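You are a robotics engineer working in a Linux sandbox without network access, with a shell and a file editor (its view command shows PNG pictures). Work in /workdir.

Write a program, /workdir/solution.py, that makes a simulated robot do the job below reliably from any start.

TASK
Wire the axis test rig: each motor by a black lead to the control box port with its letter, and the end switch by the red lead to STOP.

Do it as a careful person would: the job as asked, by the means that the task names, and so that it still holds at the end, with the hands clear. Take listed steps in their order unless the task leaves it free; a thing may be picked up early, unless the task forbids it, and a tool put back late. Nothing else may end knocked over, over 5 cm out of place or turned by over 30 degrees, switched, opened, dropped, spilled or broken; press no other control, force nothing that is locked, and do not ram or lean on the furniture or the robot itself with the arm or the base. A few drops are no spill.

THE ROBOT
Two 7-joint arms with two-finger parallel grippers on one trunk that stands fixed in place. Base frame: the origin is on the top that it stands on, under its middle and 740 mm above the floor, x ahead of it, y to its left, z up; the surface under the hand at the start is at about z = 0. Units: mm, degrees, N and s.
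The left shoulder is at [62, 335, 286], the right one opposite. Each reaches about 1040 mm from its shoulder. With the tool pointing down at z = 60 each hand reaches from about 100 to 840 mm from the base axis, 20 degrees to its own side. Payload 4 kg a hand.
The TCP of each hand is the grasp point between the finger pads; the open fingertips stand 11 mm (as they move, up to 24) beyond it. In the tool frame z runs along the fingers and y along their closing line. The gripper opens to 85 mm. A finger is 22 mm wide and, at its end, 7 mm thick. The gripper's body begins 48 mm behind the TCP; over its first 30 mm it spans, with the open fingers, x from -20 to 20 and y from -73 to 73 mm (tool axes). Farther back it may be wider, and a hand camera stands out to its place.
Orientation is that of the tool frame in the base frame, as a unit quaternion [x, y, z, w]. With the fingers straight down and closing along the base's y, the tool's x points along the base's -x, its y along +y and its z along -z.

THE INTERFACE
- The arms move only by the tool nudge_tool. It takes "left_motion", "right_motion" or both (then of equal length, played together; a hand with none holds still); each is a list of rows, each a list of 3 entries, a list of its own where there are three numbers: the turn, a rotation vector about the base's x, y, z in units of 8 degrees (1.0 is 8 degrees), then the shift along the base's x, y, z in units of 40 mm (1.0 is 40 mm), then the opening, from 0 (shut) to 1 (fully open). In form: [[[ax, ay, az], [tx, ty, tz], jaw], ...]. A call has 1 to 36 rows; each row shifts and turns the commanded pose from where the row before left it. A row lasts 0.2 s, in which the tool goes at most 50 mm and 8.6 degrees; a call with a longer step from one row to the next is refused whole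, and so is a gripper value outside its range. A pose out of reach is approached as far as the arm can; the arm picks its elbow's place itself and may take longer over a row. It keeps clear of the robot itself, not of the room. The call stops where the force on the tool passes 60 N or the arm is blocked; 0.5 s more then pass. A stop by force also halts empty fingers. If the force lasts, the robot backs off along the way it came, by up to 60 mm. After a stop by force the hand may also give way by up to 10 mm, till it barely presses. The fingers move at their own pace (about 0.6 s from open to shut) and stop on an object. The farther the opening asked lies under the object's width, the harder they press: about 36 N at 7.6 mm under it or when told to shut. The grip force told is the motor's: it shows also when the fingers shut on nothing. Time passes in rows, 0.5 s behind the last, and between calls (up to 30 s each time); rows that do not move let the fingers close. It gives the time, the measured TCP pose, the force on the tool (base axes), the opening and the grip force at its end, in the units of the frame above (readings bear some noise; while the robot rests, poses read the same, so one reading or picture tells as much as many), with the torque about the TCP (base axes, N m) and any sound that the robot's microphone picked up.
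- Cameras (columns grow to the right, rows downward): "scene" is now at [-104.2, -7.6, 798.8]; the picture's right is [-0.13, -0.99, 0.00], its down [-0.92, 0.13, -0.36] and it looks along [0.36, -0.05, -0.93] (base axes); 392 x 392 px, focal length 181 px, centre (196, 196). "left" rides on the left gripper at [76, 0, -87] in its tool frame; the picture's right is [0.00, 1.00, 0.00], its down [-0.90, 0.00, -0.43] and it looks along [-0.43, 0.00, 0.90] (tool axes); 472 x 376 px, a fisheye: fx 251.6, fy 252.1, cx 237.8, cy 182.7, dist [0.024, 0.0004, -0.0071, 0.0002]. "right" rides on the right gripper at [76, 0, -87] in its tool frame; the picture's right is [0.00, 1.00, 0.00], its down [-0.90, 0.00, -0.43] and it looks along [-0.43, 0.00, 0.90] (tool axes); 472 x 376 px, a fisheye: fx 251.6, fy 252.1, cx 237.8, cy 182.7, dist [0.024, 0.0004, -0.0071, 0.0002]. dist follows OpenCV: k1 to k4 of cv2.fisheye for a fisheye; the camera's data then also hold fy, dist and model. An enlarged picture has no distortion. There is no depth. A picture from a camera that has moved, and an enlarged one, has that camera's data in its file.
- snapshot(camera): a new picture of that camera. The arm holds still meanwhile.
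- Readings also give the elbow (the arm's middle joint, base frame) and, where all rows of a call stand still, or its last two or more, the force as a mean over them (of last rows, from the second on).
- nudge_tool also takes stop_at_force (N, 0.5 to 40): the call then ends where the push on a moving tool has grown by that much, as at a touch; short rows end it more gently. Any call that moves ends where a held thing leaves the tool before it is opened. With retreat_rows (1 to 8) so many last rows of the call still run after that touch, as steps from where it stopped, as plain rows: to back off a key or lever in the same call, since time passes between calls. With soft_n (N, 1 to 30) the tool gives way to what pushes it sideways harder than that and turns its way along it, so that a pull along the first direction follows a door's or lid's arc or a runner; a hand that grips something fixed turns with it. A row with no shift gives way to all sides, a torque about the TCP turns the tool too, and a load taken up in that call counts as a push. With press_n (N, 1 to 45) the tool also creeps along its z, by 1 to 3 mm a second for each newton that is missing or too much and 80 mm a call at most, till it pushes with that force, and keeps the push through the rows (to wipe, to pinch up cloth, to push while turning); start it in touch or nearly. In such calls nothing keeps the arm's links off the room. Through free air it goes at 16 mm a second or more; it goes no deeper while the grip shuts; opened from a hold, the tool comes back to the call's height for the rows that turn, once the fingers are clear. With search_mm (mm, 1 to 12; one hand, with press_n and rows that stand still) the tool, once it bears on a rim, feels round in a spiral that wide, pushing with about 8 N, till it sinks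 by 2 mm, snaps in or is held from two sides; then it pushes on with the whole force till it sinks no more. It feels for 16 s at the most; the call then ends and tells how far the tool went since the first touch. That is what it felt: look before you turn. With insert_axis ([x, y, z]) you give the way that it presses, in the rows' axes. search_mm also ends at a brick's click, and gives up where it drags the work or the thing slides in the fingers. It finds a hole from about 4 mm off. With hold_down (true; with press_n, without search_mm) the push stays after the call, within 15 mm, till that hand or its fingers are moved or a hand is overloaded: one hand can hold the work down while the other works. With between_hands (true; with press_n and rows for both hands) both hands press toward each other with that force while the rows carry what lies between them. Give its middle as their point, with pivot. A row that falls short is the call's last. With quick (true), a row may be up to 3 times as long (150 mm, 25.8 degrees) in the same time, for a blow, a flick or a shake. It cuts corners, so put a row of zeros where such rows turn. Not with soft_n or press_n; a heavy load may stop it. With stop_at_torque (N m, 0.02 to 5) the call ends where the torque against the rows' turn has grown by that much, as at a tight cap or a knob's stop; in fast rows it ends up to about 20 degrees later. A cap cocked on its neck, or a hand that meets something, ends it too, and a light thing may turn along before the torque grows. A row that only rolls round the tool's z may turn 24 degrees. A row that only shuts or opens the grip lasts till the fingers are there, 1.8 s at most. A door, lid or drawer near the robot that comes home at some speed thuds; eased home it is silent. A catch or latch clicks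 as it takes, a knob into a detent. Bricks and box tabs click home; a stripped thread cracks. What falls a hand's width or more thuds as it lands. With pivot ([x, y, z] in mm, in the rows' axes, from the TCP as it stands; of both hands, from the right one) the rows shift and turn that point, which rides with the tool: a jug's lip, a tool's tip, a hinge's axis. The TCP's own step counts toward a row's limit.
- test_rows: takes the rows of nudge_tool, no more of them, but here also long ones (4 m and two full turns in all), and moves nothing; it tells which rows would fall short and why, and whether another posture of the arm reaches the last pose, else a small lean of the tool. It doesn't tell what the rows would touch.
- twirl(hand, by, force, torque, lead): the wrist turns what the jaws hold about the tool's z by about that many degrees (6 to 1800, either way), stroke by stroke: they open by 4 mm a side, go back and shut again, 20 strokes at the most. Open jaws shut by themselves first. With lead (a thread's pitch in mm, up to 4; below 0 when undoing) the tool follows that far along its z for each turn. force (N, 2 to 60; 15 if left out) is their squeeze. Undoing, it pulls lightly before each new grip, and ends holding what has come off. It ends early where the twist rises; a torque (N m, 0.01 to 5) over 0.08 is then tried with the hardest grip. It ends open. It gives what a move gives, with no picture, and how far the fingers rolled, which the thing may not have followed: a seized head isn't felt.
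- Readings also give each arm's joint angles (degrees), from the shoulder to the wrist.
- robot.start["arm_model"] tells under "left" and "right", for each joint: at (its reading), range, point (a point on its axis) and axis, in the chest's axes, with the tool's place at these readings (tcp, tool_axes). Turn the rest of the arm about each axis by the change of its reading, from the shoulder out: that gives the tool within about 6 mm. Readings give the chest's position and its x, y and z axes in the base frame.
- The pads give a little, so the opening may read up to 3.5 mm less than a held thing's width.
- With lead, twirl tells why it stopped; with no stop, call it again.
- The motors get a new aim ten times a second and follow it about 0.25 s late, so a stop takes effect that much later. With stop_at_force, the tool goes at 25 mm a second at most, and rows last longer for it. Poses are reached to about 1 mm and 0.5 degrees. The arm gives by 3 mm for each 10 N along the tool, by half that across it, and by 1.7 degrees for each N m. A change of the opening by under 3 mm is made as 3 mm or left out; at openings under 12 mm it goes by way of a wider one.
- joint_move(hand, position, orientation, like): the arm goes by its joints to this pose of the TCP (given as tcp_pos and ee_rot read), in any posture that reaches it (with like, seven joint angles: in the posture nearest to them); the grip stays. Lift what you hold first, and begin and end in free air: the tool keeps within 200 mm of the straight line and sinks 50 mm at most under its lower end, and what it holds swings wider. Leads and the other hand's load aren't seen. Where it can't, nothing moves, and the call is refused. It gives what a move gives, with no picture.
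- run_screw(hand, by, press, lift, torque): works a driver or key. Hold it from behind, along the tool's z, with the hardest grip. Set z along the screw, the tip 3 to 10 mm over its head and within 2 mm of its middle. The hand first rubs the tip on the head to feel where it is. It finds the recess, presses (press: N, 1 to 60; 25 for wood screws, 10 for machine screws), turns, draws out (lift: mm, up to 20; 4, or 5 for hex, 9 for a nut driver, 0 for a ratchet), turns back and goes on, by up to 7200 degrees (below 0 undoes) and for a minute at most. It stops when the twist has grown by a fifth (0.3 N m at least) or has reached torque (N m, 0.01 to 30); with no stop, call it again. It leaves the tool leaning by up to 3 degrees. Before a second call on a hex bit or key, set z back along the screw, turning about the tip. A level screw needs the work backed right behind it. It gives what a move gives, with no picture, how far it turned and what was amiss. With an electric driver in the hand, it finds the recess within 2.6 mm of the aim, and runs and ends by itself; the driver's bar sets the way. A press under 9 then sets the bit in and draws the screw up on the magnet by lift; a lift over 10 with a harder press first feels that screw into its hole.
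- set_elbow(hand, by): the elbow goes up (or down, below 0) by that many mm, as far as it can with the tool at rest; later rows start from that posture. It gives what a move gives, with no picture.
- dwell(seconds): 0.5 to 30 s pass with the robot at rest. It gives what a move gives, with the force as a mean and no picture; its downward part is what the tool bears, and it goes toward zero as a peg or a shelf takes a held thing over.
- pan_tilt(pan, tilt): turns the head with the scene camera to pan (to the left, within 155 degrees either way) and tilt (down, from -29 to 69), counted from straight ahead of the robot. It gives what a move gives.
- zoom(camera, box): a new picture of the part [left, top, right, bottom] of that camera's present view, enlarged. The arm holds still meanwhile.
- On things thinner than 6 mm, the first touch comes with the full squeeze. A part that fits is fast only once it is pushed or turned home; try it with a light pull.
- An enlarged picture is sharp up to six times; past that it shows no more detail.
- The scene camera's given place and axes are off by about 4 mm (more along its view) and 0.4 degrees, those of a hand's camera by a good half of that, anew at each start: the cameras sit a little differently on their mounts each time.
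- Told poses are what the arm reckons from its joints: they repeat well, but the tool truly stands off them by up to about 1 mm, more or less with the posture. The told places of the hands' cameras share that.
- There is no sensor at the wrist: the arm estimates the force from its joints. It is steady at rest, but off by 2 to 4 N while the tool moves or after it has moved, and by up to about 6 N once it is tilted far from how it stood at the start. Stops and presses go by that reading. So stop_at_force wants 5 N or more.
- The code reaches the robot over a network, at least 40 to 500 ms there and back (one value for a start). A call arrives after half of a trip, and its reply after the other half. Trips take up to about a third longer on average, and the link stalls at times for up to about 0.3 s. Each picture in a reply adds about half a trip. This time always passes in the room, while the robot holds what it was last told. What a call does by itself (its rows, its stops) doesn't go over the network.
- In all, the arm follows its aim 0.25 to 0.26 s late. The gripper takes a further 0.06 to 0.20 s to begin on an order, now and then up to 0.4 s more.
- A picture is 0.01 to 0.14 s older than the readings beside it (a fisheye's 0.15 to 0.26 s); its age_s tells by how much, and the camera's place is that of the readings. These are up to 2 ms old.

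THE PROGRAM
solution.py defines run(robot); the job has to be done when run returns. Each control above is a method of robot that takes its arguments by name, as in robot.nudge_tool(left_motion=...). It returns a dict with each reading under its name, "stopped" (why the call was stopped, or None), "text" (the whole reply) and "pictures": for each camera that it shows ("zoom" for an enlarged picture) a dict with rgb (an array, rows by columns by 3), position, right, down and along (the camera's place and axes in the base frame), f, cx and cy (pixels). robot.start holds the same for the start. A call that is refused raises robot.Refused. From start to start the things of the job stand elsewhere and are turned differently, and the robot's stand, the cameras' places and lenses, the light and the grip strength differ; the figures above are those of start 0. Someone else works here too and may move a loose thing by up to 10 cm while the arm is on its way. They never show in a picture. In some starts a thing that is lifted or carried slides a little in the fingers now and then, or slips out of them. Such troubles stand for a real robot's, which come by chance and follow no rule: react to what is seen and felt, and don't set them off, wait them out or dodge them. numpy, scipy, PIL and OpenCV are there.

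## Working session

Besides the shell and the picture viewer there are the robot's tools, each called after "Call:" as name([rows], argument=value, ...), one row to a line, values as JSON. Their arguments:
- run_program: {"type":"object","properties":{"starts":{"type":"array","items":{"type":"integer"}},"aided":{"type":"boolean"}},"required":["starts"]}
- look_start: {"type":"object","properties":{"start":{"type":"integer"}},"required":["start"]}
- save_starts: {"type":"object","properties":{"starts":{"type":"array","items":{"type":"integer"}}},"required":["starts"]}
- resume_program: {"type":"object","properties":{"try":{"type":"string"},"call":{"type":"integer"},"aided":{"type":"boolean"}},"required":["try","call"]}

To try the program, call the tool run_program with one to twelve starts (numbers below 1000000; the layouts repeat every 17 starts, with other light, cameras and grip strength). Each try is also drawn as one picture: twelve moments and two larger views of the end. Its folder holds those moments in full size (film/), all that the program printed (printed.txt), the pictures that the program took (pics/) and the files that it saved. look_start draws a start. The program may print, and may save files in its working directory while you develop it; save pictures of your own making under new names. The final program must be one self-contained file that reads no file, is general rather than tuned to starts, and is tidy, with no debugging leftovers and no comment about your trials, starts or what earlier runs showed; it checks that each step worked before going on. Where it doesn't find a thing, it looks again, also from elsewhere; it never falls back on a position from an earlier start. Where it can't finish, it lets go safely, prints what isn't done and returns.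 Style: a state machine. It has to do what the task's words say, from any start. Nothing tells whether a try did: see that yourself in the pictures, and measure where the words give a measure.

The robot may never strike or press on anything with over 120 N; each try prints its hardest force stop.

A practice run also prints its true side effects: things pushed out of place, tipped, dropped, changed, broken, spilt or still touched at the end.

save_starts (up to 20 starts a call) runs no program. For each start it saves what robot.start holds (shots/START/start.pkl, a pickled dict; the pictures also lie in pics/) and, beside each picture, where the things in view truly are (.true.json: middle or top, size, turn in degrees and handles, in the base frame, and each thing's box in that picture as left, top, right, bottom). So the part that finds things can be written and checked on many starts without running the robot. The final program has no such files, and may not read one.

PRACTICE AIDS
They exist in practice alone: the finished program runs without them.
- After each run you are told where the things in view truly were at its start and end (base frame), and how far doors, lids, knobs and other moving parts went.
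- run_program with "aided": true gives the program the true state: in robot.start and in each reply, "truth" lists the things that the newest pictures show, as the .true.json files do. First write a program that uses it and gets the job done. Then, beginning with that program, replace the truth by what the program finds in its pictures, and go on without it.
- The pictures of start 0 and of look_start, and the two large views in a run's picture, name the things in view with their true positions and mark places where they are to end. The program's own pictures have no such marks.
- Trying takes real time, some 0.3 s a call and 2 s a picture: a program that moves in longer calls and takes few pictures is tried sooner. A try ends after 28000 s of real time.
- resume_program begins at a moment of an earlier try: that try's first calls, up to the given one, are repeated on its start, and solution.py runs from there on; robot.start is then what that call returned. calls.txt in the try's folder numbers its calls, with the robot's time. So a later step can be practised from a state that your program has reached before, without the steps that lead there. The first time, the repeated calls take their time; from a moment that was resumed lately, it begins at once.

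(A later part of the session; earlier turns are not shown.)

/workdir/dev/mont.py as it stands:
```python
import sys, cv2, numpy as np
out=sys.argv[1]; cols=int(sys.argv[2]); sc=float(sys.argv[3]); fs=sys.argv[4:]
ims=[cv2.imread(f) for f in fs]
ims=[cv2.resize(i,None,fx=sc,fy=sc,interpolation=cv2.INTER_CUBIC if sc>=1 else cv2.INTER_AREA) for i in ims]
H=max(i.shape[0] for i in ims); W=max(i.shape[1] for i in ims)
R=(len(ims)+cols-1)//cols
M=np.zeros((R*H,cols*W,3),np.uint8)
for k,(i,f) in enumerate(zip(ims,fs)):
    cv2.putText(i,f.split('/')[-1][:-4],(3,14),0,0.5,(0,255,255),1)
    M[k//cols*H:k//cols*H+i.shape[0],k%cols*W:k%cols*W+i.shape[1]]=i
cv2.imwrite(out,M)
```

```bash
cd /workdir; wc -l src/* solution.py; cat > dev/dv.sh <<'E'
#!/bin/bash
# dv.sh run [first] [last] : montage of debug views
cd /workdir; f=(runs/$1/v*.jpg); a=${2:-0}; n=${3:-42}; python dev/mont.py dev/a.png 7 1 "${f[@]:$a:$n}"
E
chmod +x dev/dv.sh; sed -n '/STATE survey/,$p' runs/014_start4/debug.txt | grep -v -E "zoom|dwell" | cut -c1-210; grep -A3 FIT runs/014_start7/debug.txt | grep -v '#'; python dev/mont.py dev/a.png 6 1 runs/014_start4/v*.jpg runs/014_start7/v*.jpg
```

```text
    16 src/00_head.py
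    67 src/10_geometry.py
    84 src/20_arm.py
   224 src/30_motion.py
   122 src/40_camera.py
    54 src/45_topview.py
   158 src/50_rig.py
   167 src/55_plug.py
   216 src/60_plan.py
    73 src/65_table.py
   351 src/70_job.py
  1579 solution.py
  3111 total
STATE survey
TARGET [30. 67. 56.] [(np.float64(0.0), array([ 429.8, -104.5,    0. ])), (np.float64(-0.05213826003623678), array([445.1, -36.8,   0. ])), (np.float64(-0.08654750437598613), array([ 392.2, -163. ,    0. ])), (
STATE choose
PLUGS [([78.0, -214.0], 1.0), ([454.0, 241.0], 0.98), ([552.0, 218.0], 0.97), ([86.0, -252.0], 0.95), ([415.0, 241.0], 0.91), ([512.0, 223.0], 0.85)]
PICK left [551.5 218.5   5.5] 0.9337420914699426 True
STATE measure
  #58 test left every row is in reach
  #59 nudge l  t115.5 p[554.4, 232.7, 96.1] F[2.3, 1.4, 1.2] w85.2 q[17, 39, 10, 92, -8, 50, -84] 
  #62 nudge l  t119.9 p[604.1, 147.3, 115.8] F[-1.2, 0.8, 1.3] w85.2 q[24, 46, 11, 74, -9, 61, -93] 
  #65 nudge l  t124.2 p[554.1, 232.5, 93.4] F[0.5, 0.2, 0.6] w85.2 q[17, 40, 10, 92, -9, 49, -83] 
FIT lying 0.8666666666666667 [[  0.   -0.1   1. ]
 [  1.   -0.1  -0. ]
 [  0.1   1.    0.1]
 [551.7 226.3   7.7]]
STATE pick_up
  #66 test left every row is in reach
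  #67 nudge l  t126.3 p[551.1, 221.9, 97.7] F[1.0, 0.2, 0.6] w85.2 q[26, 40, 16, 92, -4, 50, -93] 
  #68 test left every row is in reach
FIT again 0.9113924050632911 [-0.1 -0.  -0. ]
  #71 nudge l  t130.6 p[551.1, 221.6, 97.7] F[1.5, 0.0, 1.0] w27.9 q[26, 40, 16, 92, -4, 50, -93] 
  #72 nudge l  t132.8 p[551.4, 226.7, 45.9] F[1.3, 1.4, 1.1] w27.9 q[24, 45, 15, 94, -6, 43, -92] 
  #73 nudge l {'stop_at_force': 10} t134.6 p[552.9, 229.1, 27.7] F[0.7, 1.3, -0.8] w27.9 q[24, 47, 14, 94, -6, 41, -91] 
  #74 nudge l  t136.1 p[552.6, 229.1, 28.6] F[0.9, 1.9, -0.2] w16.1 q[24, 47, 14, 94, -6, 41, -91] 
  #75 nudge l  t140.9 p[551.5, 221.9, 408.8] F[0.8, 1.0, 1.2] w16.1 q[26, 28, 19, 52, -2, 102, -91] 
STATE present
  #76 test left every row is in reach
  #77 nudge l  t144.1 p[520.5, 18.8, 417.8] F[-0.3, 0.6, 0.3] w16.1 q[10, 22, 5, 83, -59, 77, -80] 
  #78 nudge r  t145.6 p[380.5, -500.8, 340.9] F[-0.5, -0.5, 0.8] w37.5 q[-13, 7, 17, 93, -2, 80, 120] 
  #79 test right every row is in reach
  #80 nudge r  t149.3 p[520.9, -52.0, 484.4] F[-0.1, -1.1, -0.4] w37.5 q[13, 23, 1, 55, -35, 94, 73] 
STATE hand_over
FIT held ('right', 'left') 0.5714285714285714 [-1.4  0.1 -2.4] [ 0.4 -3.9 -0.3]
  #84 nudge r  t153.8 p[519.6, -26.7, 451.2] F[-1.6, -0.7, 1.4] w37.5 q[18, 24, 1, 58, -30, 88, 72] 
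  #85 nudge r {'stop_at_force': 10} t155.5 p[521.4, -18.6, 437.3] F[-1.1, -0.1, 2.3] w37.5 q[18, 24, 1, 60, -30, 86, 72] 
  #86 nudge r  t157.0 p[521.3, -18.5, 437.1] F[-1.3, 0.0, 2.2] w16.1 q[18, 24, 1, 60, -30, 86, 72] 
  #87 nudge l  t158.3 p[520.4, 18.9, 417.4] F[-0.8, 0.5, 0.3] w34.1 q[10, 22, 5, 83, -59, 77, -80] 
  #88 nudge l  t159.8 p[519.5, 63.4, 424.4] F[0.4, 0.9, -1.9] w34.1 q[6, 21, 6, 83, -58, 82, -78] 
FIT held ('right', 'left') 0.5882352941176471 [-0.1 -1.1  1.6] [-0.2 -3.7 -0.2]
  #92 nudge l  t163.8 p[519.9, 96.2, 446.5] F[-1.1, 0.0, -1.4] w34.1 q[2, 21, 7, 80, -58, 88, -78] 
  #93 test left every row is in reach
  #94 nudge l  t167.1 p[378.9, 500.5, 340.0] F[0.8, 1.0, -0.6] w34.1 q[-6, 7, 26, 93, -4, 81, -103] 
STATE carry
  #95 test right every row is in reach
  #96 nudge r  t173.7 p[245.2, -28.3, 118.1] F[-0.2, 0.6, 0.9] w16.1 q[55, 21, -2, 122, -2, 34, 31] 
STATE aim_plug
FIT held ('right',) 0.6060606060606061 [0.4 0.3 0.2] [ 0.3 -0.7 -0. ]
SLOT [-0.1  0.3  0. ]
STATE insert
  #100 nudge r  t177.7 p[246.8, -29.6, 100.4] F[-0.3, 0.5, 0.5] w16.1 q[54, 23, -2, 124, -2, 29, 32] 
  #101 nudge r  t178.8 p[246.2, -29.8, 100.7] F[0.7, -0.6, 0.0] w16.1 q[53, 23, -3, 124, -2, 29, 33] 
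  #103 nudge r {'stop_at_force': 6} t181.9 p[246.2, -30.1, 93.3] F[-1.2, 0.7, 1.4] w16.1 q[54, 24, -3, 125, -2, 27, 32] ["stopped in row 3 (right hand): the force on the tool changed by as much as was asked; th
  #104 nudge r {'press_n': 15} t184.8 p[246.5, -30.0, 92.1] F[-3.2, -4.4, 14.8] w16.1 q[53, 24, -3, 125, -2, 27, 32] 
PUSH 15 3.4746084974613325 False
  #105 nudge r {'press_n': 25} t187.8 p[246.1, -29.7, 87.9] F[-3.1, -4.6, 24.4] w16.1 q[54, 25, -3, 125, -2, 26, 32] ['heard: snap']
PUSH 25 -0.7253915025386561 True
  #106 nudge r  t188.9 p[246.1, -29.8, 87.9] F[-0.5, 0.5, 7.5] w16.1 q[54, 25, -3, 125, -2, 26, 32] 
  #107 nudge r  t190.0 p[246.1, -29.7, 87.9] F[-0.1, 0.1, 3.4] w16.1 q[54, 25, -3, 125, -2, 26, 32] 
STATE release
  #108 nudge r  t191.3 p[245.7, -30.1, 86.7] F[0.3, 0.9, 0.8] w27.9 q[54, 25, -3, 125, -2, 26, 32] 
  #109 nudge r  t193.0 p[245.4, -34.9, 147.0] F[-1.3, -0.6, -1.1] w27.9 q[52, 16, -4, 122, -2, 38, 32] 
>> release: the right arm did not arrive (out of reach)
STATE recover
>> Traceback (most recent call last):
  File "solution.py", line 1575, in run
    try: _run(rec)
         ~~~~^^^^^
  File "solution.py", line 1532, in run
    Job(robot).run()
    ~~~~~~~~~~~~~~^^
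  File "solution.py", line 1209, in run
    state = state()
  File "solution.py", line 1528, in recover
    raise SystemExit
SystemExit

>> cpu 9.1 calls 109
FIT lying 0.961038961038961 [[ -0.   -0.    1. ]
 [  1.    0.1   0. ]
 [ -0.1   1.    0. ]
 [482.5 338.6   5.8]]
--
FIT again 0.9605263157894737 [0.1 0.  0. ]
--
FIT held ('right', 'left') 0.14285714285714285 [1.4 0.2 2.1] [ 0.1 -0.5 -0.2]
>> hand_over: the plug is not to be made out in the fingers
STATE recover
>> Traceback (most recent call last):
```

View /workdir/dev/a.png

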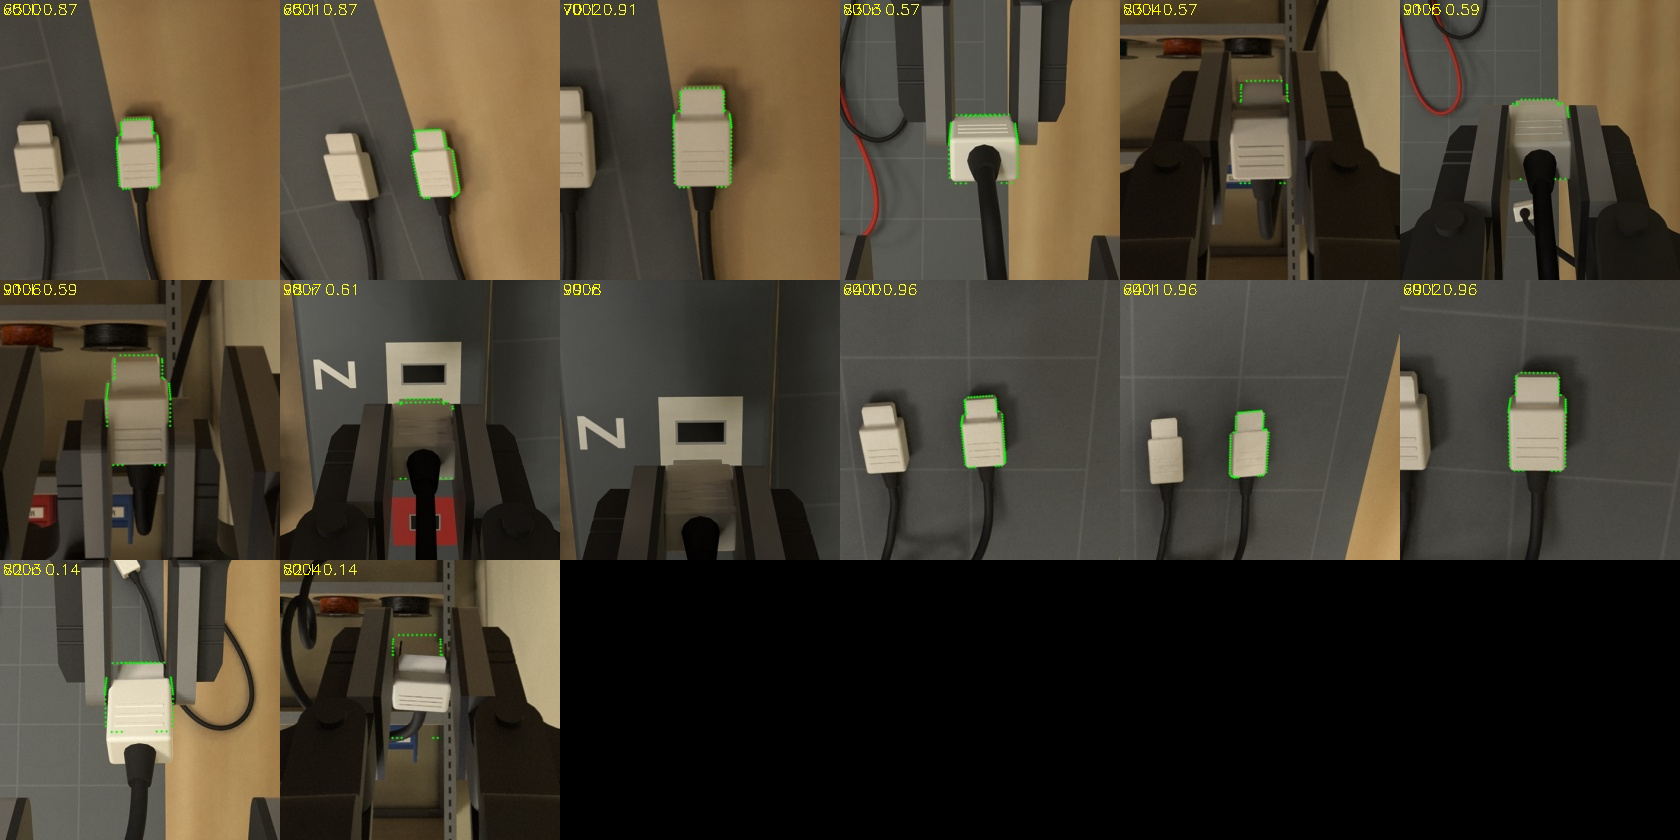

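```bash
cd /workdir; sed -i "s/    cv2.putText(i,f.split/    if f[-3:]=='png': cv2.putText(i,f.split/" dev/mont.py; ls runs/014_start7/film runs/014_start7/pics/*.png | tail -22 | tr '\n' ' '; python dev/mont.py dev/a.png 4 1 $(ls runs/014_start7/pics/*.png | tail -2) $(ls runs/014_start4/pics/*.png | tail -6)
```

```text
runs/014_start7/pics/066_zoom.png runs/014_start7/pics/067_zoom.png runs/014_start7/pics/068_zoom.png runs/014_start7/pics/074_zoom.png runs/014_start7/pics/077_zoom.png runs/014_start7/pics/084_zoom.png runs/014_start7/pics/099_zoom.png runs/014_start7/pics/100_zoom.png  runs/014_start7/film: 00_0s.png 01_12s.png 02_21s.png 03_43s.png 04_55s.png 05_65s.png 06_70s.png 07_85s.png 08_101s.png 09_113s.png 10_120s.png 11_131s.png 
```

View /workdir/dev/a.png

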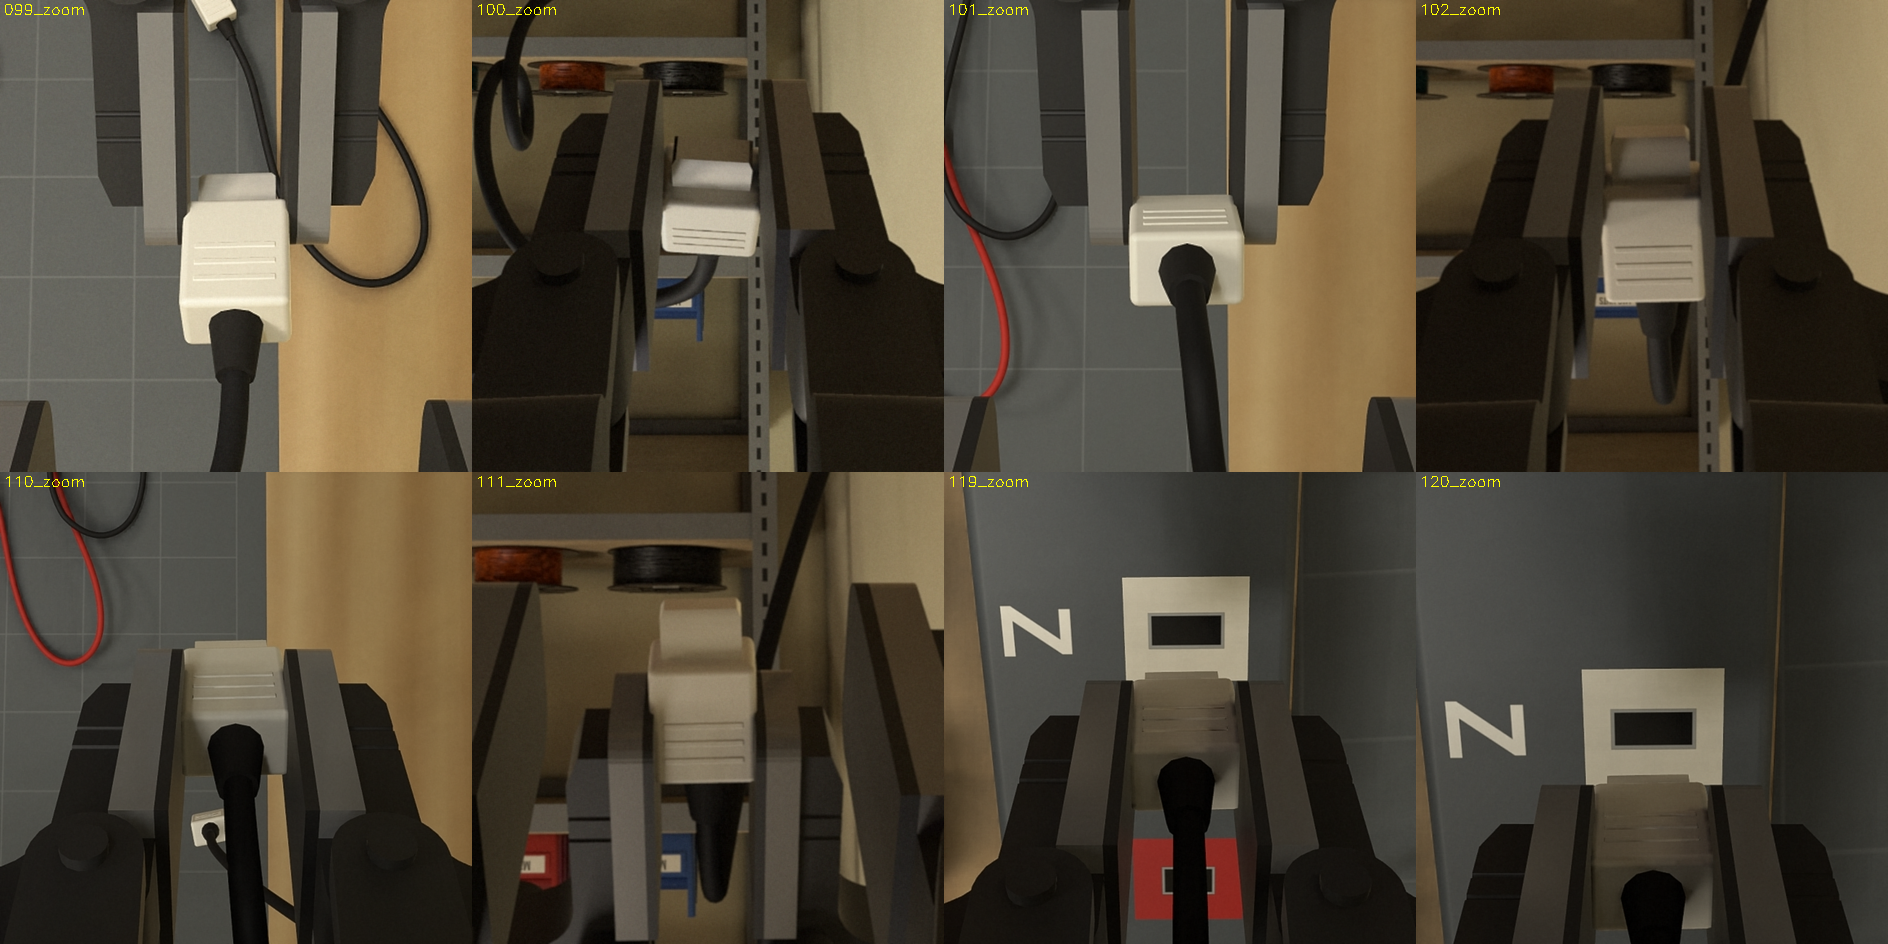

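View /workdir/runs/014_start7/film.png

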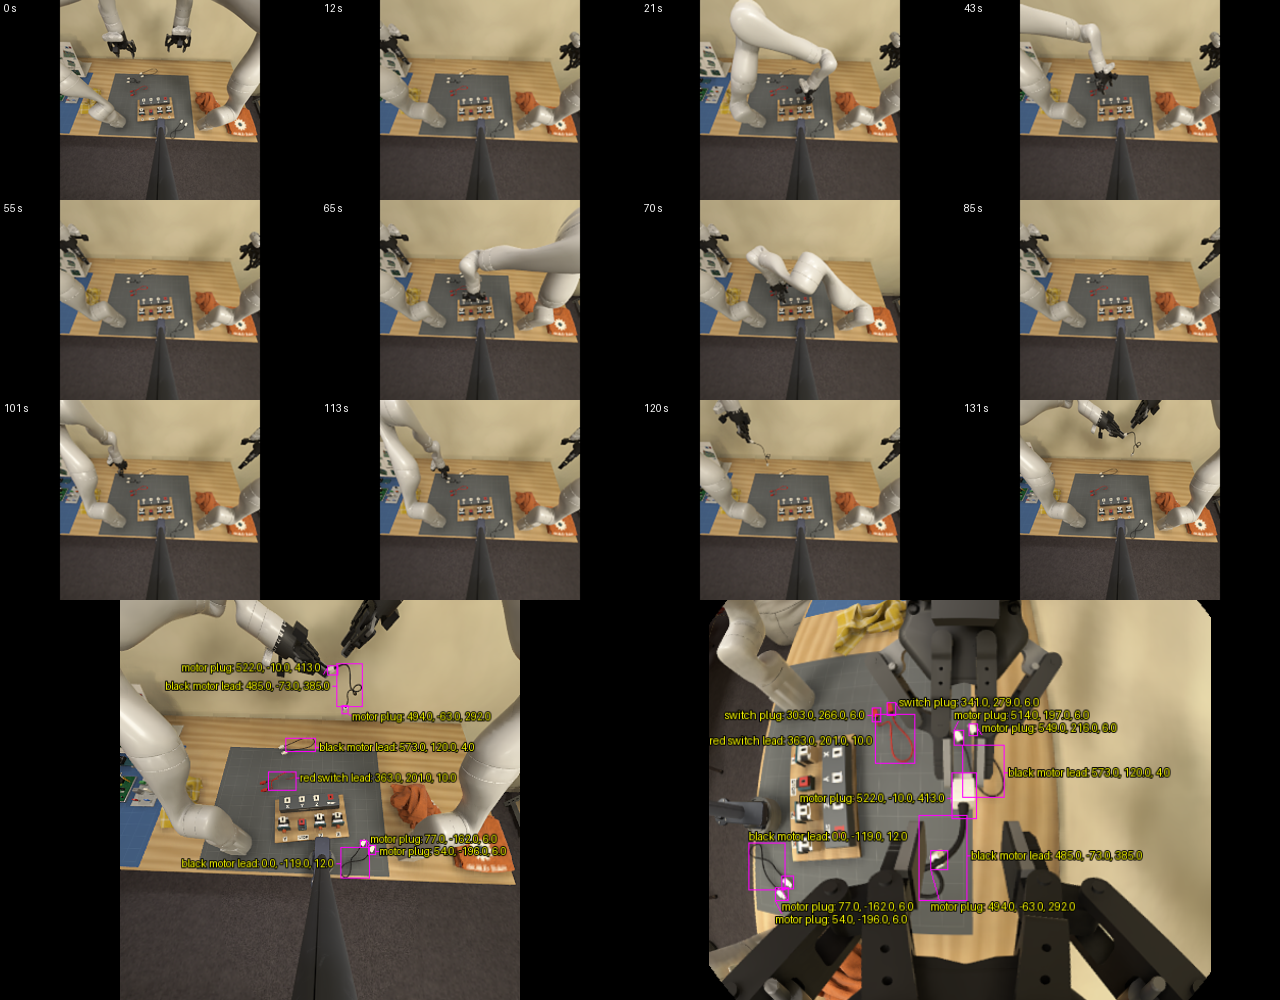

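```bash
cd /workdir; ls; ls src dev runs; wc -l src/*; cat src/00_head.py src/10_geometry.py src/20_arm.py src/30_motion.py
```

```text
dev
pics
runs
shots
solution.py
src
start0
dev:
a.png
b.png
cache_011_start0.pkl
cache_011_start1.pkl
cache_011_start13.pkl
cache_011_start4.pkl
cache_012_start10.pkl
cache_012_start2.pkl
cache_012_start3.pkl
cache_012_start5.pkl
cache_012_start7.pkl
cache_012_start9.pkl
collect1.py
collect2.py
collect3.py
data.py
dv.sh
geo.py
hook.py
lib0.py
lib1.py
m1.py
mont.py
mont0.png
mont1.png
p1.py
t1.py
t2.py
t3.py
t4.py
v1.py
v2.py
v3.py
v4.py
v5.py
v6.py

runs:
002_start1
003_start7
004_start7
005_start16
006_start16
007_start16
008_start16
009_start16
010_start16
011_start0
011_start1
011_start13
011_start4
012_start10
012_start2
012_start3
012_start5
012_start7
012_start9
013_start9
014_start4
014_start7

src:
00_head.py
10_geometry.py
20_arm.py
30_motion.py
40_camera.py
45_topview.py
50_rig.py
55_plug.py
60_plan.py
65_table.py
70_job.py
   16 src/00_head.py
   67 src/10_geometry.py
   84 src/20_arm.py
  224 src/30_motion.py
  122 src/40_camera.py
   54 src/45_topview.py
  158 src/50_rig.py
  167 src/55_plug.py
  216 src/60_plan.py
   73 src/65_table.py
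  351 src/70_job.py
 1532 total
"""Wires the axis test rig."""
import itertools
from dataclasses import dataclass

import cv2
import numpy as np
from numpy.linalg import inv, norm
from scipy import ndimage, optimize, sparse
from scipy.spatial.transform import Rotation

HANDS = ("left", "right")
SIDE = {"left": 1, "right": -1}
OTHER = {"left": "right", "right": "left"}
UP = np.array([0.0, 0.0, 1.0])


# ---------------------------------------------------------------- geometry
# Poses are 4 x 4 matrices in the base frame; lengths are in mm.

def unit(v):
    v = np.asarray(v, float)
    return v / np.maximum(np.linalg.norm(v, axis=-1, keepdims=True), 1e-9)


def heading(degrees):
    """The level unit vector that points that way."""
    a = np.radians(degrees)
    return np.array([np.cos(a), np.sin(a), 0.0])


def pose(point, z, x):
    """The pose at a point, with this z axis and its x axis as near to x as can be."""
    z = unit(z)
    x = unit(np.asarray(x, float) - z * np.dot(x, z))
    T = np.eye(4)
    T[:3] = np.stack([x, np.cross(z, x), z, point], 1)
    return T


def step(shift=(0, 0, 0), turn=(0, 0, 0)):
    """The pose that is shifted, and turned by a rotation vector in degrees."""
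    T = np.eye(4)
    T[:3, :3] = Rotation.from_rotvec(np.asarray(turn, float), degrees=True).as_matrix()
    T[:3, 3] = shift
    return T


def moved(T, shift):
    """The pose T, shifted along the base's axes."""
    return step(shift) @ T


def apply(T, points):
    return np.asarray(points, float) @ np.swapaxes(T[..., :3, :3], -1, -2) + (
        T[:3, 3] if T.ndim == 2 else T[..., None, :3, 3])


def turn_between(A, B):
    """The rotation vector (degrees, base axes) that turns pose A into pose B."""
    return Rotation.from_matrix(B[..., :3, :3] @ np.swapaxes(A[..., :3, :3], -1, -2)).as_rotvec(degrees=True)


def blend(A, B, count, long_way=False):
    """Poses from A (left out) to B: a straight line, an even lean of z and an even roll about z."""
    axis = np.cross(A[:3, 2], B[:3, 2])
    lean = unit(axis) * np.arctan2(norm(axis), A[:3, 2] @ B[:3, 2])
    x = Rotation.from_rotvec(lean).apply(A[:3, 0])
    roll = np.arctan2(np.cross(x, B[:3, 0]) @ B[:3, 2], x @ B[:3, 0])
    if long_way:
        roll -= 2 * np.pi * np.sign(roll)
    s = np.arange(1, count + 1)[:, None] / count
    T = np.tile(np.eye(4), (count, 1, 1))
    T[:, :3, :3] = (Rotation.from_rotvec(s * lean).as_matrix() @ A[:3, :3]
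                    @ Rotation.from_rotvec(s * [0, 0, roll]).as_matrix())
    T[:, :3, 3] = A[:3, 3] + s * (B[:3, 3] - A[:3, 3])
    return T


def box_distance(T, half, points):
    """How far points are from the box with its middle at pose T."""
    d = np.abs((points - T[:3, 3]) @ T[:3, :3]) - half
    return norm(np.maximum(d, 0), axis=-1) + np.minimum(d.max(-1), 0)


# ---------------------------------------------------------------- the arms' model

# Balls (x, y, z, radius) that cover a hand in its tool frame, without the fingertips.
HAND_BALLS = np.array([
    [0, 0, -15, 22], [0, 38, -42, 24], [0, -38, -42, 24], [0, 0, -78, 42], [0, 0, -128, 42],
    [78, 0, -98, 25], [55, 25, -155, 28], [55, -25, -155, 28], [-42, 0, -105, 25],
    [0, 0, -190, 40], [0, 0, -250, 40]], float)
# Balls along an arm: share of the upper arm, share of the forearm, radius.
ARM_BALLS = np.array([[.25, 0, 50], [.5, 0, 50], [.75, 0, 50], [1, 0, 58],
                      [1, .25, 47], [1, .5, 42], [1, .75, 42], [1, 1, 50]])
RADII = np.r_[ARM_BALLS[:, 2], HAND_BALLS[:, 3]]
# The head's post as boxes: middle and half size.
POST = [((0, 0, 28), (50, 50, 28)), ((5, 0, 82), (55, 28, 26)), ((-15, 0, 450), (35, 22, 350))]


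class Arm:
    """Kinematics of one arm, for many postures at a time (radians)."""

    def __init__(self, model, chest):
        self.at = np.radians(model["at"])
        self.low, self.high = np.radians(model["range"]).T
        self.points = np.array(model["point"]) + chest
        self.axes = unit(model["axis"])
        self.tool = pose(np.array(model["tcp"]) + chest, model["tool_axes"][2], model["tool_axes"][0])
        self.skew = np.array([np.cross(np.eye(3), a) for a in self.axes])
        self.column = self.points[1] * np.array([[1, 1, s] for s in (.15, .43, .72, 1)])

    def forward(self, q):
        """Tool poses, and the joints' points and axes."""
        d = (q - self.at)[..., None, None]
        turns = np.eye(3) + np.sin(d) * self.skew + (1 - np.cos(d)) * (self.skew @ self.skew)
        R, t = np.tile(np.eye(3), (len(q), 1, 1)), np.zeros((len(q), 3))
        points, axes = np.zeros((2, len(q), 7, 3))
        for j in range(7):
            points[:, j], axes[:, j] = R @ self.points[j] + t, R @ self.axes[j]
            R = R @ turns[:, j]
            t = points[:, j] - R @ self.points[j]
        T = np.tile(np.eye(4), (len(q), 1, 1))
        T[:, :3, :3], T[:, :3, 3] = R @ self.tool[:3, :3], R @ self.tool[:3, 3] + t
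        return T, points, axes

    def solve(self, q, goals, rounds):
        """Steps postures toward tool poses, shunning the joints' ends. Gives them and how far they miss."""
        for i in range(rounds + 1):
            T, points, axes = self.forward(q)
            error = np.c_[(goals[:, :3, 3] - T[:, :3, 3]) / 300, np.radians(turn_between(T, goals))]
            miss = 300 * norm(error, axis=1)
            if i == rounds:
                return q, miss
            error *= np.minimum(1, 150 / np.maximum(miss, 1e-6))[:, None]
            J = np.concatenate([np.cross(axes, T[:, None, :3, 3] - points) / 300, axes], 2)
            push = 0.3 * (np.maximum(self.low + 0.35 - q, 0) - np.maximum(q - self.high + 0.35, 0))
            Jt = np.swapaxes(J, 1, 2)
            rest = error[..., None] - Jt @ push[..., None]
            q = q + push + (J @ np.linalg.solve(Jt @ J + 0.002 * np.eye(6), rest))[..., 0]
            q = np.clip(q, self.low, self.high)

    def seeds(self, goals):
        """Elbow-up postures to start the search from, eight for each tool pose."""
        wrist = apply(goals, [[0, 0, -310]])[:, 0] - self.points[1]
        swing = -np.arctan2(wrist[:, 1], wrist[:, 0]) * -self.axes[0, 2]
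        shapes = np.radians([[s, 40, t, 95, 0, 45, r] for s, t in ((0, 0), (35, -50), (-35, 50), (0, 180))
                             for r in (-90, 90)])
        q = np.tile(shapes, (len(goals), 1, 1))
        q[..., 0] += swing[:, None]
        return np.clip((q + np.pi) % (2 * np.pi) - np.pi, self.low, self.high)

    def balls(self, q):
        """The middles of the balls that cover the arm and its hand."""
        T, points, _ = self.forward(q)
        shoulder, elbow, wrist = (points[:, None, j] for j in (1, 3, 5))
        links = shoulder + ARM_BALLS[:, :1] * (elbow - shoulder) + ARM_BALLS[:, 1:2] * (wrist - elbow)
        return np.concatenate([links, apply(T, HAND_BALLS[:, :3])], 1)

    def slack(self, q):
        """Degrees to the nearest end of a joint."""
        return np.degrees(np.minimum(q - self.low, self.high - q).min(-1))



def oddness(q):
    """How far postures are from the plain elbow-up one, as a small cost."""
    return 0.08 * (np.abs(q[:, [0, 2]]).sum(1) + np.abs(q[:, 1] - 0.7))

# ---------------------------------------------------------------- moving

TRAVEL_HEIGHT = 240
ROOM_X = (-190, 720)  # no link goes farther back or ahead than this
OPENING = 85.0


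class Setback(Exception):
    """A step did not work; the state machine decides how to go on."""


class Mover:
    """Plans and makes the arms' motions, and keeps the latest readings."""

    def __init__(self, robot):
        self.robot, self.now = robot, robot.start
        chest = np.array(self.now["chest position"])
        self.arms = {h: Arm(self.now["arm_model"][h], chest) for h in HANDS}
        self.aim = {h: self.tool(h) for h in HANDS}
        self.jaw = {h: 1.0 for h in HANDS}
        self.post = [(step(middle), np.array(half)) for middle, half in POST]
        self.things = []
        self.still = True

    def tool(self, hand):
        T = step(self.now[hand + "_tcp_pos"])
        T[:3, :3] = Rotation.from_quat(self.now[hand + "_ee_rot"]).as_matrix()
        return T

    def joints(self, hand):
        return np.radians([self.now[hand + "_joint angles"]])

    def width(self, hand):
        return self.now[hand + "_gripper_width"]

    def force(self, hand):
        return np.array(self.now[hand + "_force"])

    def balls(self, hand):
        return self.arms[hand].balls(self.joints(hand))

    # -- judging

    def clearance(self, hand, q, other):
        """The least gap of each posture to the table, the room, the things and the robot."""
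        arm = self.arms[hand]
        balls = arm.balls(q)
        links = len(ARM_BALLS)
        floor = np.r_[np.full(links, 90), np.full(len(HAND_BALLS), -10)]
        gap = np.minimum.reduce([balls[..., 2] - floor, balls[..., 0] - ROOM_X[0], ROOM_X[1] - balls[..., 0]]
                                + [box_distance(T, half, balls) for T, half in self.post + self.things])
        own = np.concatenate([np.tile(arm.column, (len(q), 1, 1)), balls[:, :2]], 1)
        for part, against, radii in ((slice(links, None), own, 48), (slice(None), other, RADII),
                                     (slice(None), self.arms[OTHER[hand]].column[None], 48)):
            apart = norm(balls[:, part, None] - against[:, None], axis=-1) - radii
            gap[:, part] = np.minimum(gap[:, part], apart.min(-1))
        return (gap - RADII).min(1)

    def ease(self, hand, q, miss, other):
        """From 0 to 1 for postures that will do, the more the freer; below 0 for the others."""
        arm = self.arms[hand]
        worst = np.minimum(self.clearance(hand, q, other) / 40, (arm.slack(q) - 2) / 20)
        return np.where(miss < 5, np.minimum(worst, 1), -1)

    def trace(self, hand, q, paths, other=None):
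        """Follows one path from each posture. Gives the last postures and the paths' ease."""
        other = self.balls(OTHER[hand]) if other is None else other
        other = np.broadcast_to(other, (len(q),) + other.shape[1:])
        q, ease = q.copy(), np.ones(len(q))
        for k in range(paths.shape[1]):
            live = np.flatnonzero(ease > 0)
            if len(live):
                q[live], miss = self.arms[hand].solve(q[live], paths[live, k], 4)
                ease[live] = np.minimum(ease[live], self.ease(hand, q[live], miss, other[live]))
        return q, ease

    def postures(self, hand, paths, other=None):
        """For each path the best posture to begin it in, the posture at its end, and its worth."""
        arm = self.arms[hand]
        count = len(paths)
        seeds = np.concatenate([arm.seeds(paths[:, 0]), np.tile(self.joints(hand), (count, 1, 1))], 1)
        which = np.repeat(np.arange(count), seeds.shape[1])
        begin, _ = arm.solve(seeds.reshape(-1, 7), paths[which, 0], 22)
        end, ease = self.trace(hand, begin, paths[which], None if other is None else other[which])
        way = np.abs(begin - self.joints(hand)).max(1)
        worth = np.where(ease > 0, 2 + ease - 0.05 * way - (oddness(begin) + oddness(end)) / 2, -1)
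        worth = worth.reshape(count, -1)
        best = worth.argmax(1) + seeds.shape[1] * np.arange(count)
        return begin[best], end[best], worth.max(1)

    def rows(self, hand, path, speed=46):
        rows, last = [], self.aim[hand]
        for T in path:
            turn, shift = turn_between(last, T), T[:3, 3] - last[:3, 3]
            n = int(max(1, np.ceil(norm(shift) / speed), np.ceil(norm(turn) / 8.4)))
            rows += [[(turn / n / 8).tolist(), (shift / n / 40).tolist(), self.jaw[hand]]] * n
            last = T
        return rows

    def in_reach(self, hand, path):
        """Asks the robot whether the arm, as it stands, can follow the path."""
        keep = np.unique(np.linspace(len(path) - 1, 0, min(len(path), 36)).round().astype(int))
        path = np.concatenate([[self.aim[hand]], path[keep]])
        rows = [[(turn_between(A, B) / 8).tolist(), ((B - A)[:3, 3] / 40).tolist(), self.jaw[hand]]
                for A, B in zip(path, path[1:])]
        return "fall short" not in self.robot.test_rows(**{hand + "_motion": rows})["text"]

    # -- acting

    def send(self, hand, rows, **options):
        self.now, self.still = self.robot.nudge_tool(**{hand + "_motion": rows}, **options), False
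        aim = self.aim[hand].copy()
        for turn, shift, _ in rows:
            aim[:3, :3] = step(turn=8 * np.array(turn))[:3, :3] @ aim[:3, :3]
            aim[:3, 3] += 40 * np.array(shift)
        tool = self.tool(hand)
        short = norm((aim - tool)[:3, 3]) > 4 or norm(turn_between(aim, tool)) > 2
        self.aim[hand] = aim if short and not self.now["stopped"] and "press_n" not in options else tool
        return not self.now["stopped"] and not short

    def rest(self):
        """Lets the arms come fully to rest."""
        if not self.still:
            self.now, self.still = self.robot.dwell(seconds=0.5), True

    def follow(self, hand, path, speed=46):
        """Moves through the poses; raises a Setback if the arm doesn't arrive."""
        rows = self.rows(hand, path, speed)
        for k in range(0, len(rows), 36):
            arrived = self.send(hand, rows[k:k + 36])
            if self.now["stopped"]:
                break
        if not arrived:
            raise Setback(f"the {hand} arm did not arrive ({self.now['stopped'] or 'out of reach'})")

    def settle(self, hand, goal):
        """Takes out what is left of the way to a pose."""
        for _ in range(2):
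            tool = self.tool(hand)
            if norm((goal - tool)[:3, 3]) > 0.5 or norm(turn_between(tool, goal)) > 0.7:
                self.follow(hand, [goal])

    def feel(self, hand, goal, force):
        """Moves gently to a pose; tells whether it got there without a touch."""
        return self.send(hand, self.rows(hand, [goal], speed=5)[:36], stop_at_force=force)

    def set_jaw(self, hand, width):
        self.jaw[hand] = float(min(width / OPENING, 1))
        self.send(hand, [[[0, 0, 0], [0, 0, 0], self.jaw[hand]]])

    def raised(self, T):
        return moved(T, UP * max(0, TRAVEL_HEIGHT - T[2, 3]))

    def reach(self, hand, goal, posture):
        """Brings an empty hand to a pose, over the things on the table, in about that posture."""
        start = self.aim[hand]
        near = norm((goal - start)[:3, 3]) < 130 and norm(turn_between(start, goal)) < 100
        corners = [start, goal] if near else [start, self.raised(start), self.raised(goal), goal]
        for long_way in (False, True):
            path = route(corners, long_way)
            end, ease = self.trace(hand, self.joints(hand), path[None])
            if ease[0] > 0.1 and np.abs(end - posture).max() < 0.7 and self.in_reach(hand, path):
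                return self.follow(hand, path)
        if start[2, 3] < TRAVEL_HEIGHT - 5:
            self.back_off(hand)
        arm = self.arms[hand]
        for top in (self.raised(goal), goal @ step((0, 0, goal[2, 3] - TRAVEL_HEIGHT)), goal):
            q, ease = self.trace(hand, posture[None], blend(goal, top, 4)[None])
            if ease[0] > 0 and top[2, 3] >= goal[2, 3]:
                break
        try:
            self.now = self.robot.joint_move(
                hand=hand, position=top[:3, 3].tolist(), like=np.degrees(q[0]).tolist(),
                orientation=Rotation.from_matrix(top[:3, :3]).as_quat().tolist())
        except self.robot.Refused as why:
            raise Setback(f"no way for the {hand} arm: {why}")
        self.aim[hand], self.still = self.tool(hand), False
        if norm((goal - self.aim[hand])[:3, 3]) > 3:
            self.follow(hand, [goal])

    def back_off(self, hand):
        """Raises a hand to the height for travel, by the freest way."""
        start = self.aim[hand]
        rise = TRAVEL_HEIGHT - start[2, 3]
        ways = [UP, -start[:3, 2]] + [UP + 0.5 * heading(a) for a in range(0, 360, 60)]
        paths = np.array([blend(start, moved(start, w / w[2] * rise), 4) for w in ways if w[2] > 0.3])
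        _, ease = self.trace(hand, np.repeat(self.joints(hand), len(paths), 0), paths)
        self.follow(hand, paths[np.argmax(np.minimum(ease, 0.2))])

    def go_to_one(self, hand, paths, bonus=0):
        """Brings an empty hand to the beginning of the best path that it can follow; gives its number."""
        begin, _, worth = self.postures(hand, paths)
        worth = np.where(worth > 0, worth + bonus, -np.inf)
        for k in np.argsort(-worth)[:min(4, np.isfinite(worth).sum())]:
            try:
                self.reach(hand, paths[k, 0], begin[k])
            except Setback as why:
                print(why)
                continue
            if paths.shape[1] == 1 or self.in_reach(hand, paths[k, 1:]):
                return k
        raise Setback(f"the {hand} arm has no posture for this")

    def park(self, hand):
        """Takes a hand aside, out of the other's way and out of the head's view."""
        side = SIDE[hand]
        tool = self.aim[hand]
        if side * tool[1, 3] < 470 or tool[2, 3] < 300:
            spots = [pose((380, side * 500, 340), -UP, heading(a)) for a in range(0, 360, 45)]
            self.go_to_one(hand, np.array(spots)[:, None])


def route(corners, long_way=False):
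    """A path through poses, in steps that the arm takes in one row each; turns may go the long way."""
    parts = []
    for A, B in zip(corners, corners[1:]):
        turn = norm(turn_between(A, B))
        around = long_way and turn > 60
        count = max(norm((B - A)[:3, 3]) / 45, (380 - turn if around else turn) / 8)
        if count > 0.02:
            parts.append(blend(A, B, int(np.ceil(count)), around))
    return np.concatenate(parts) if parts else corners[-1][None]
```

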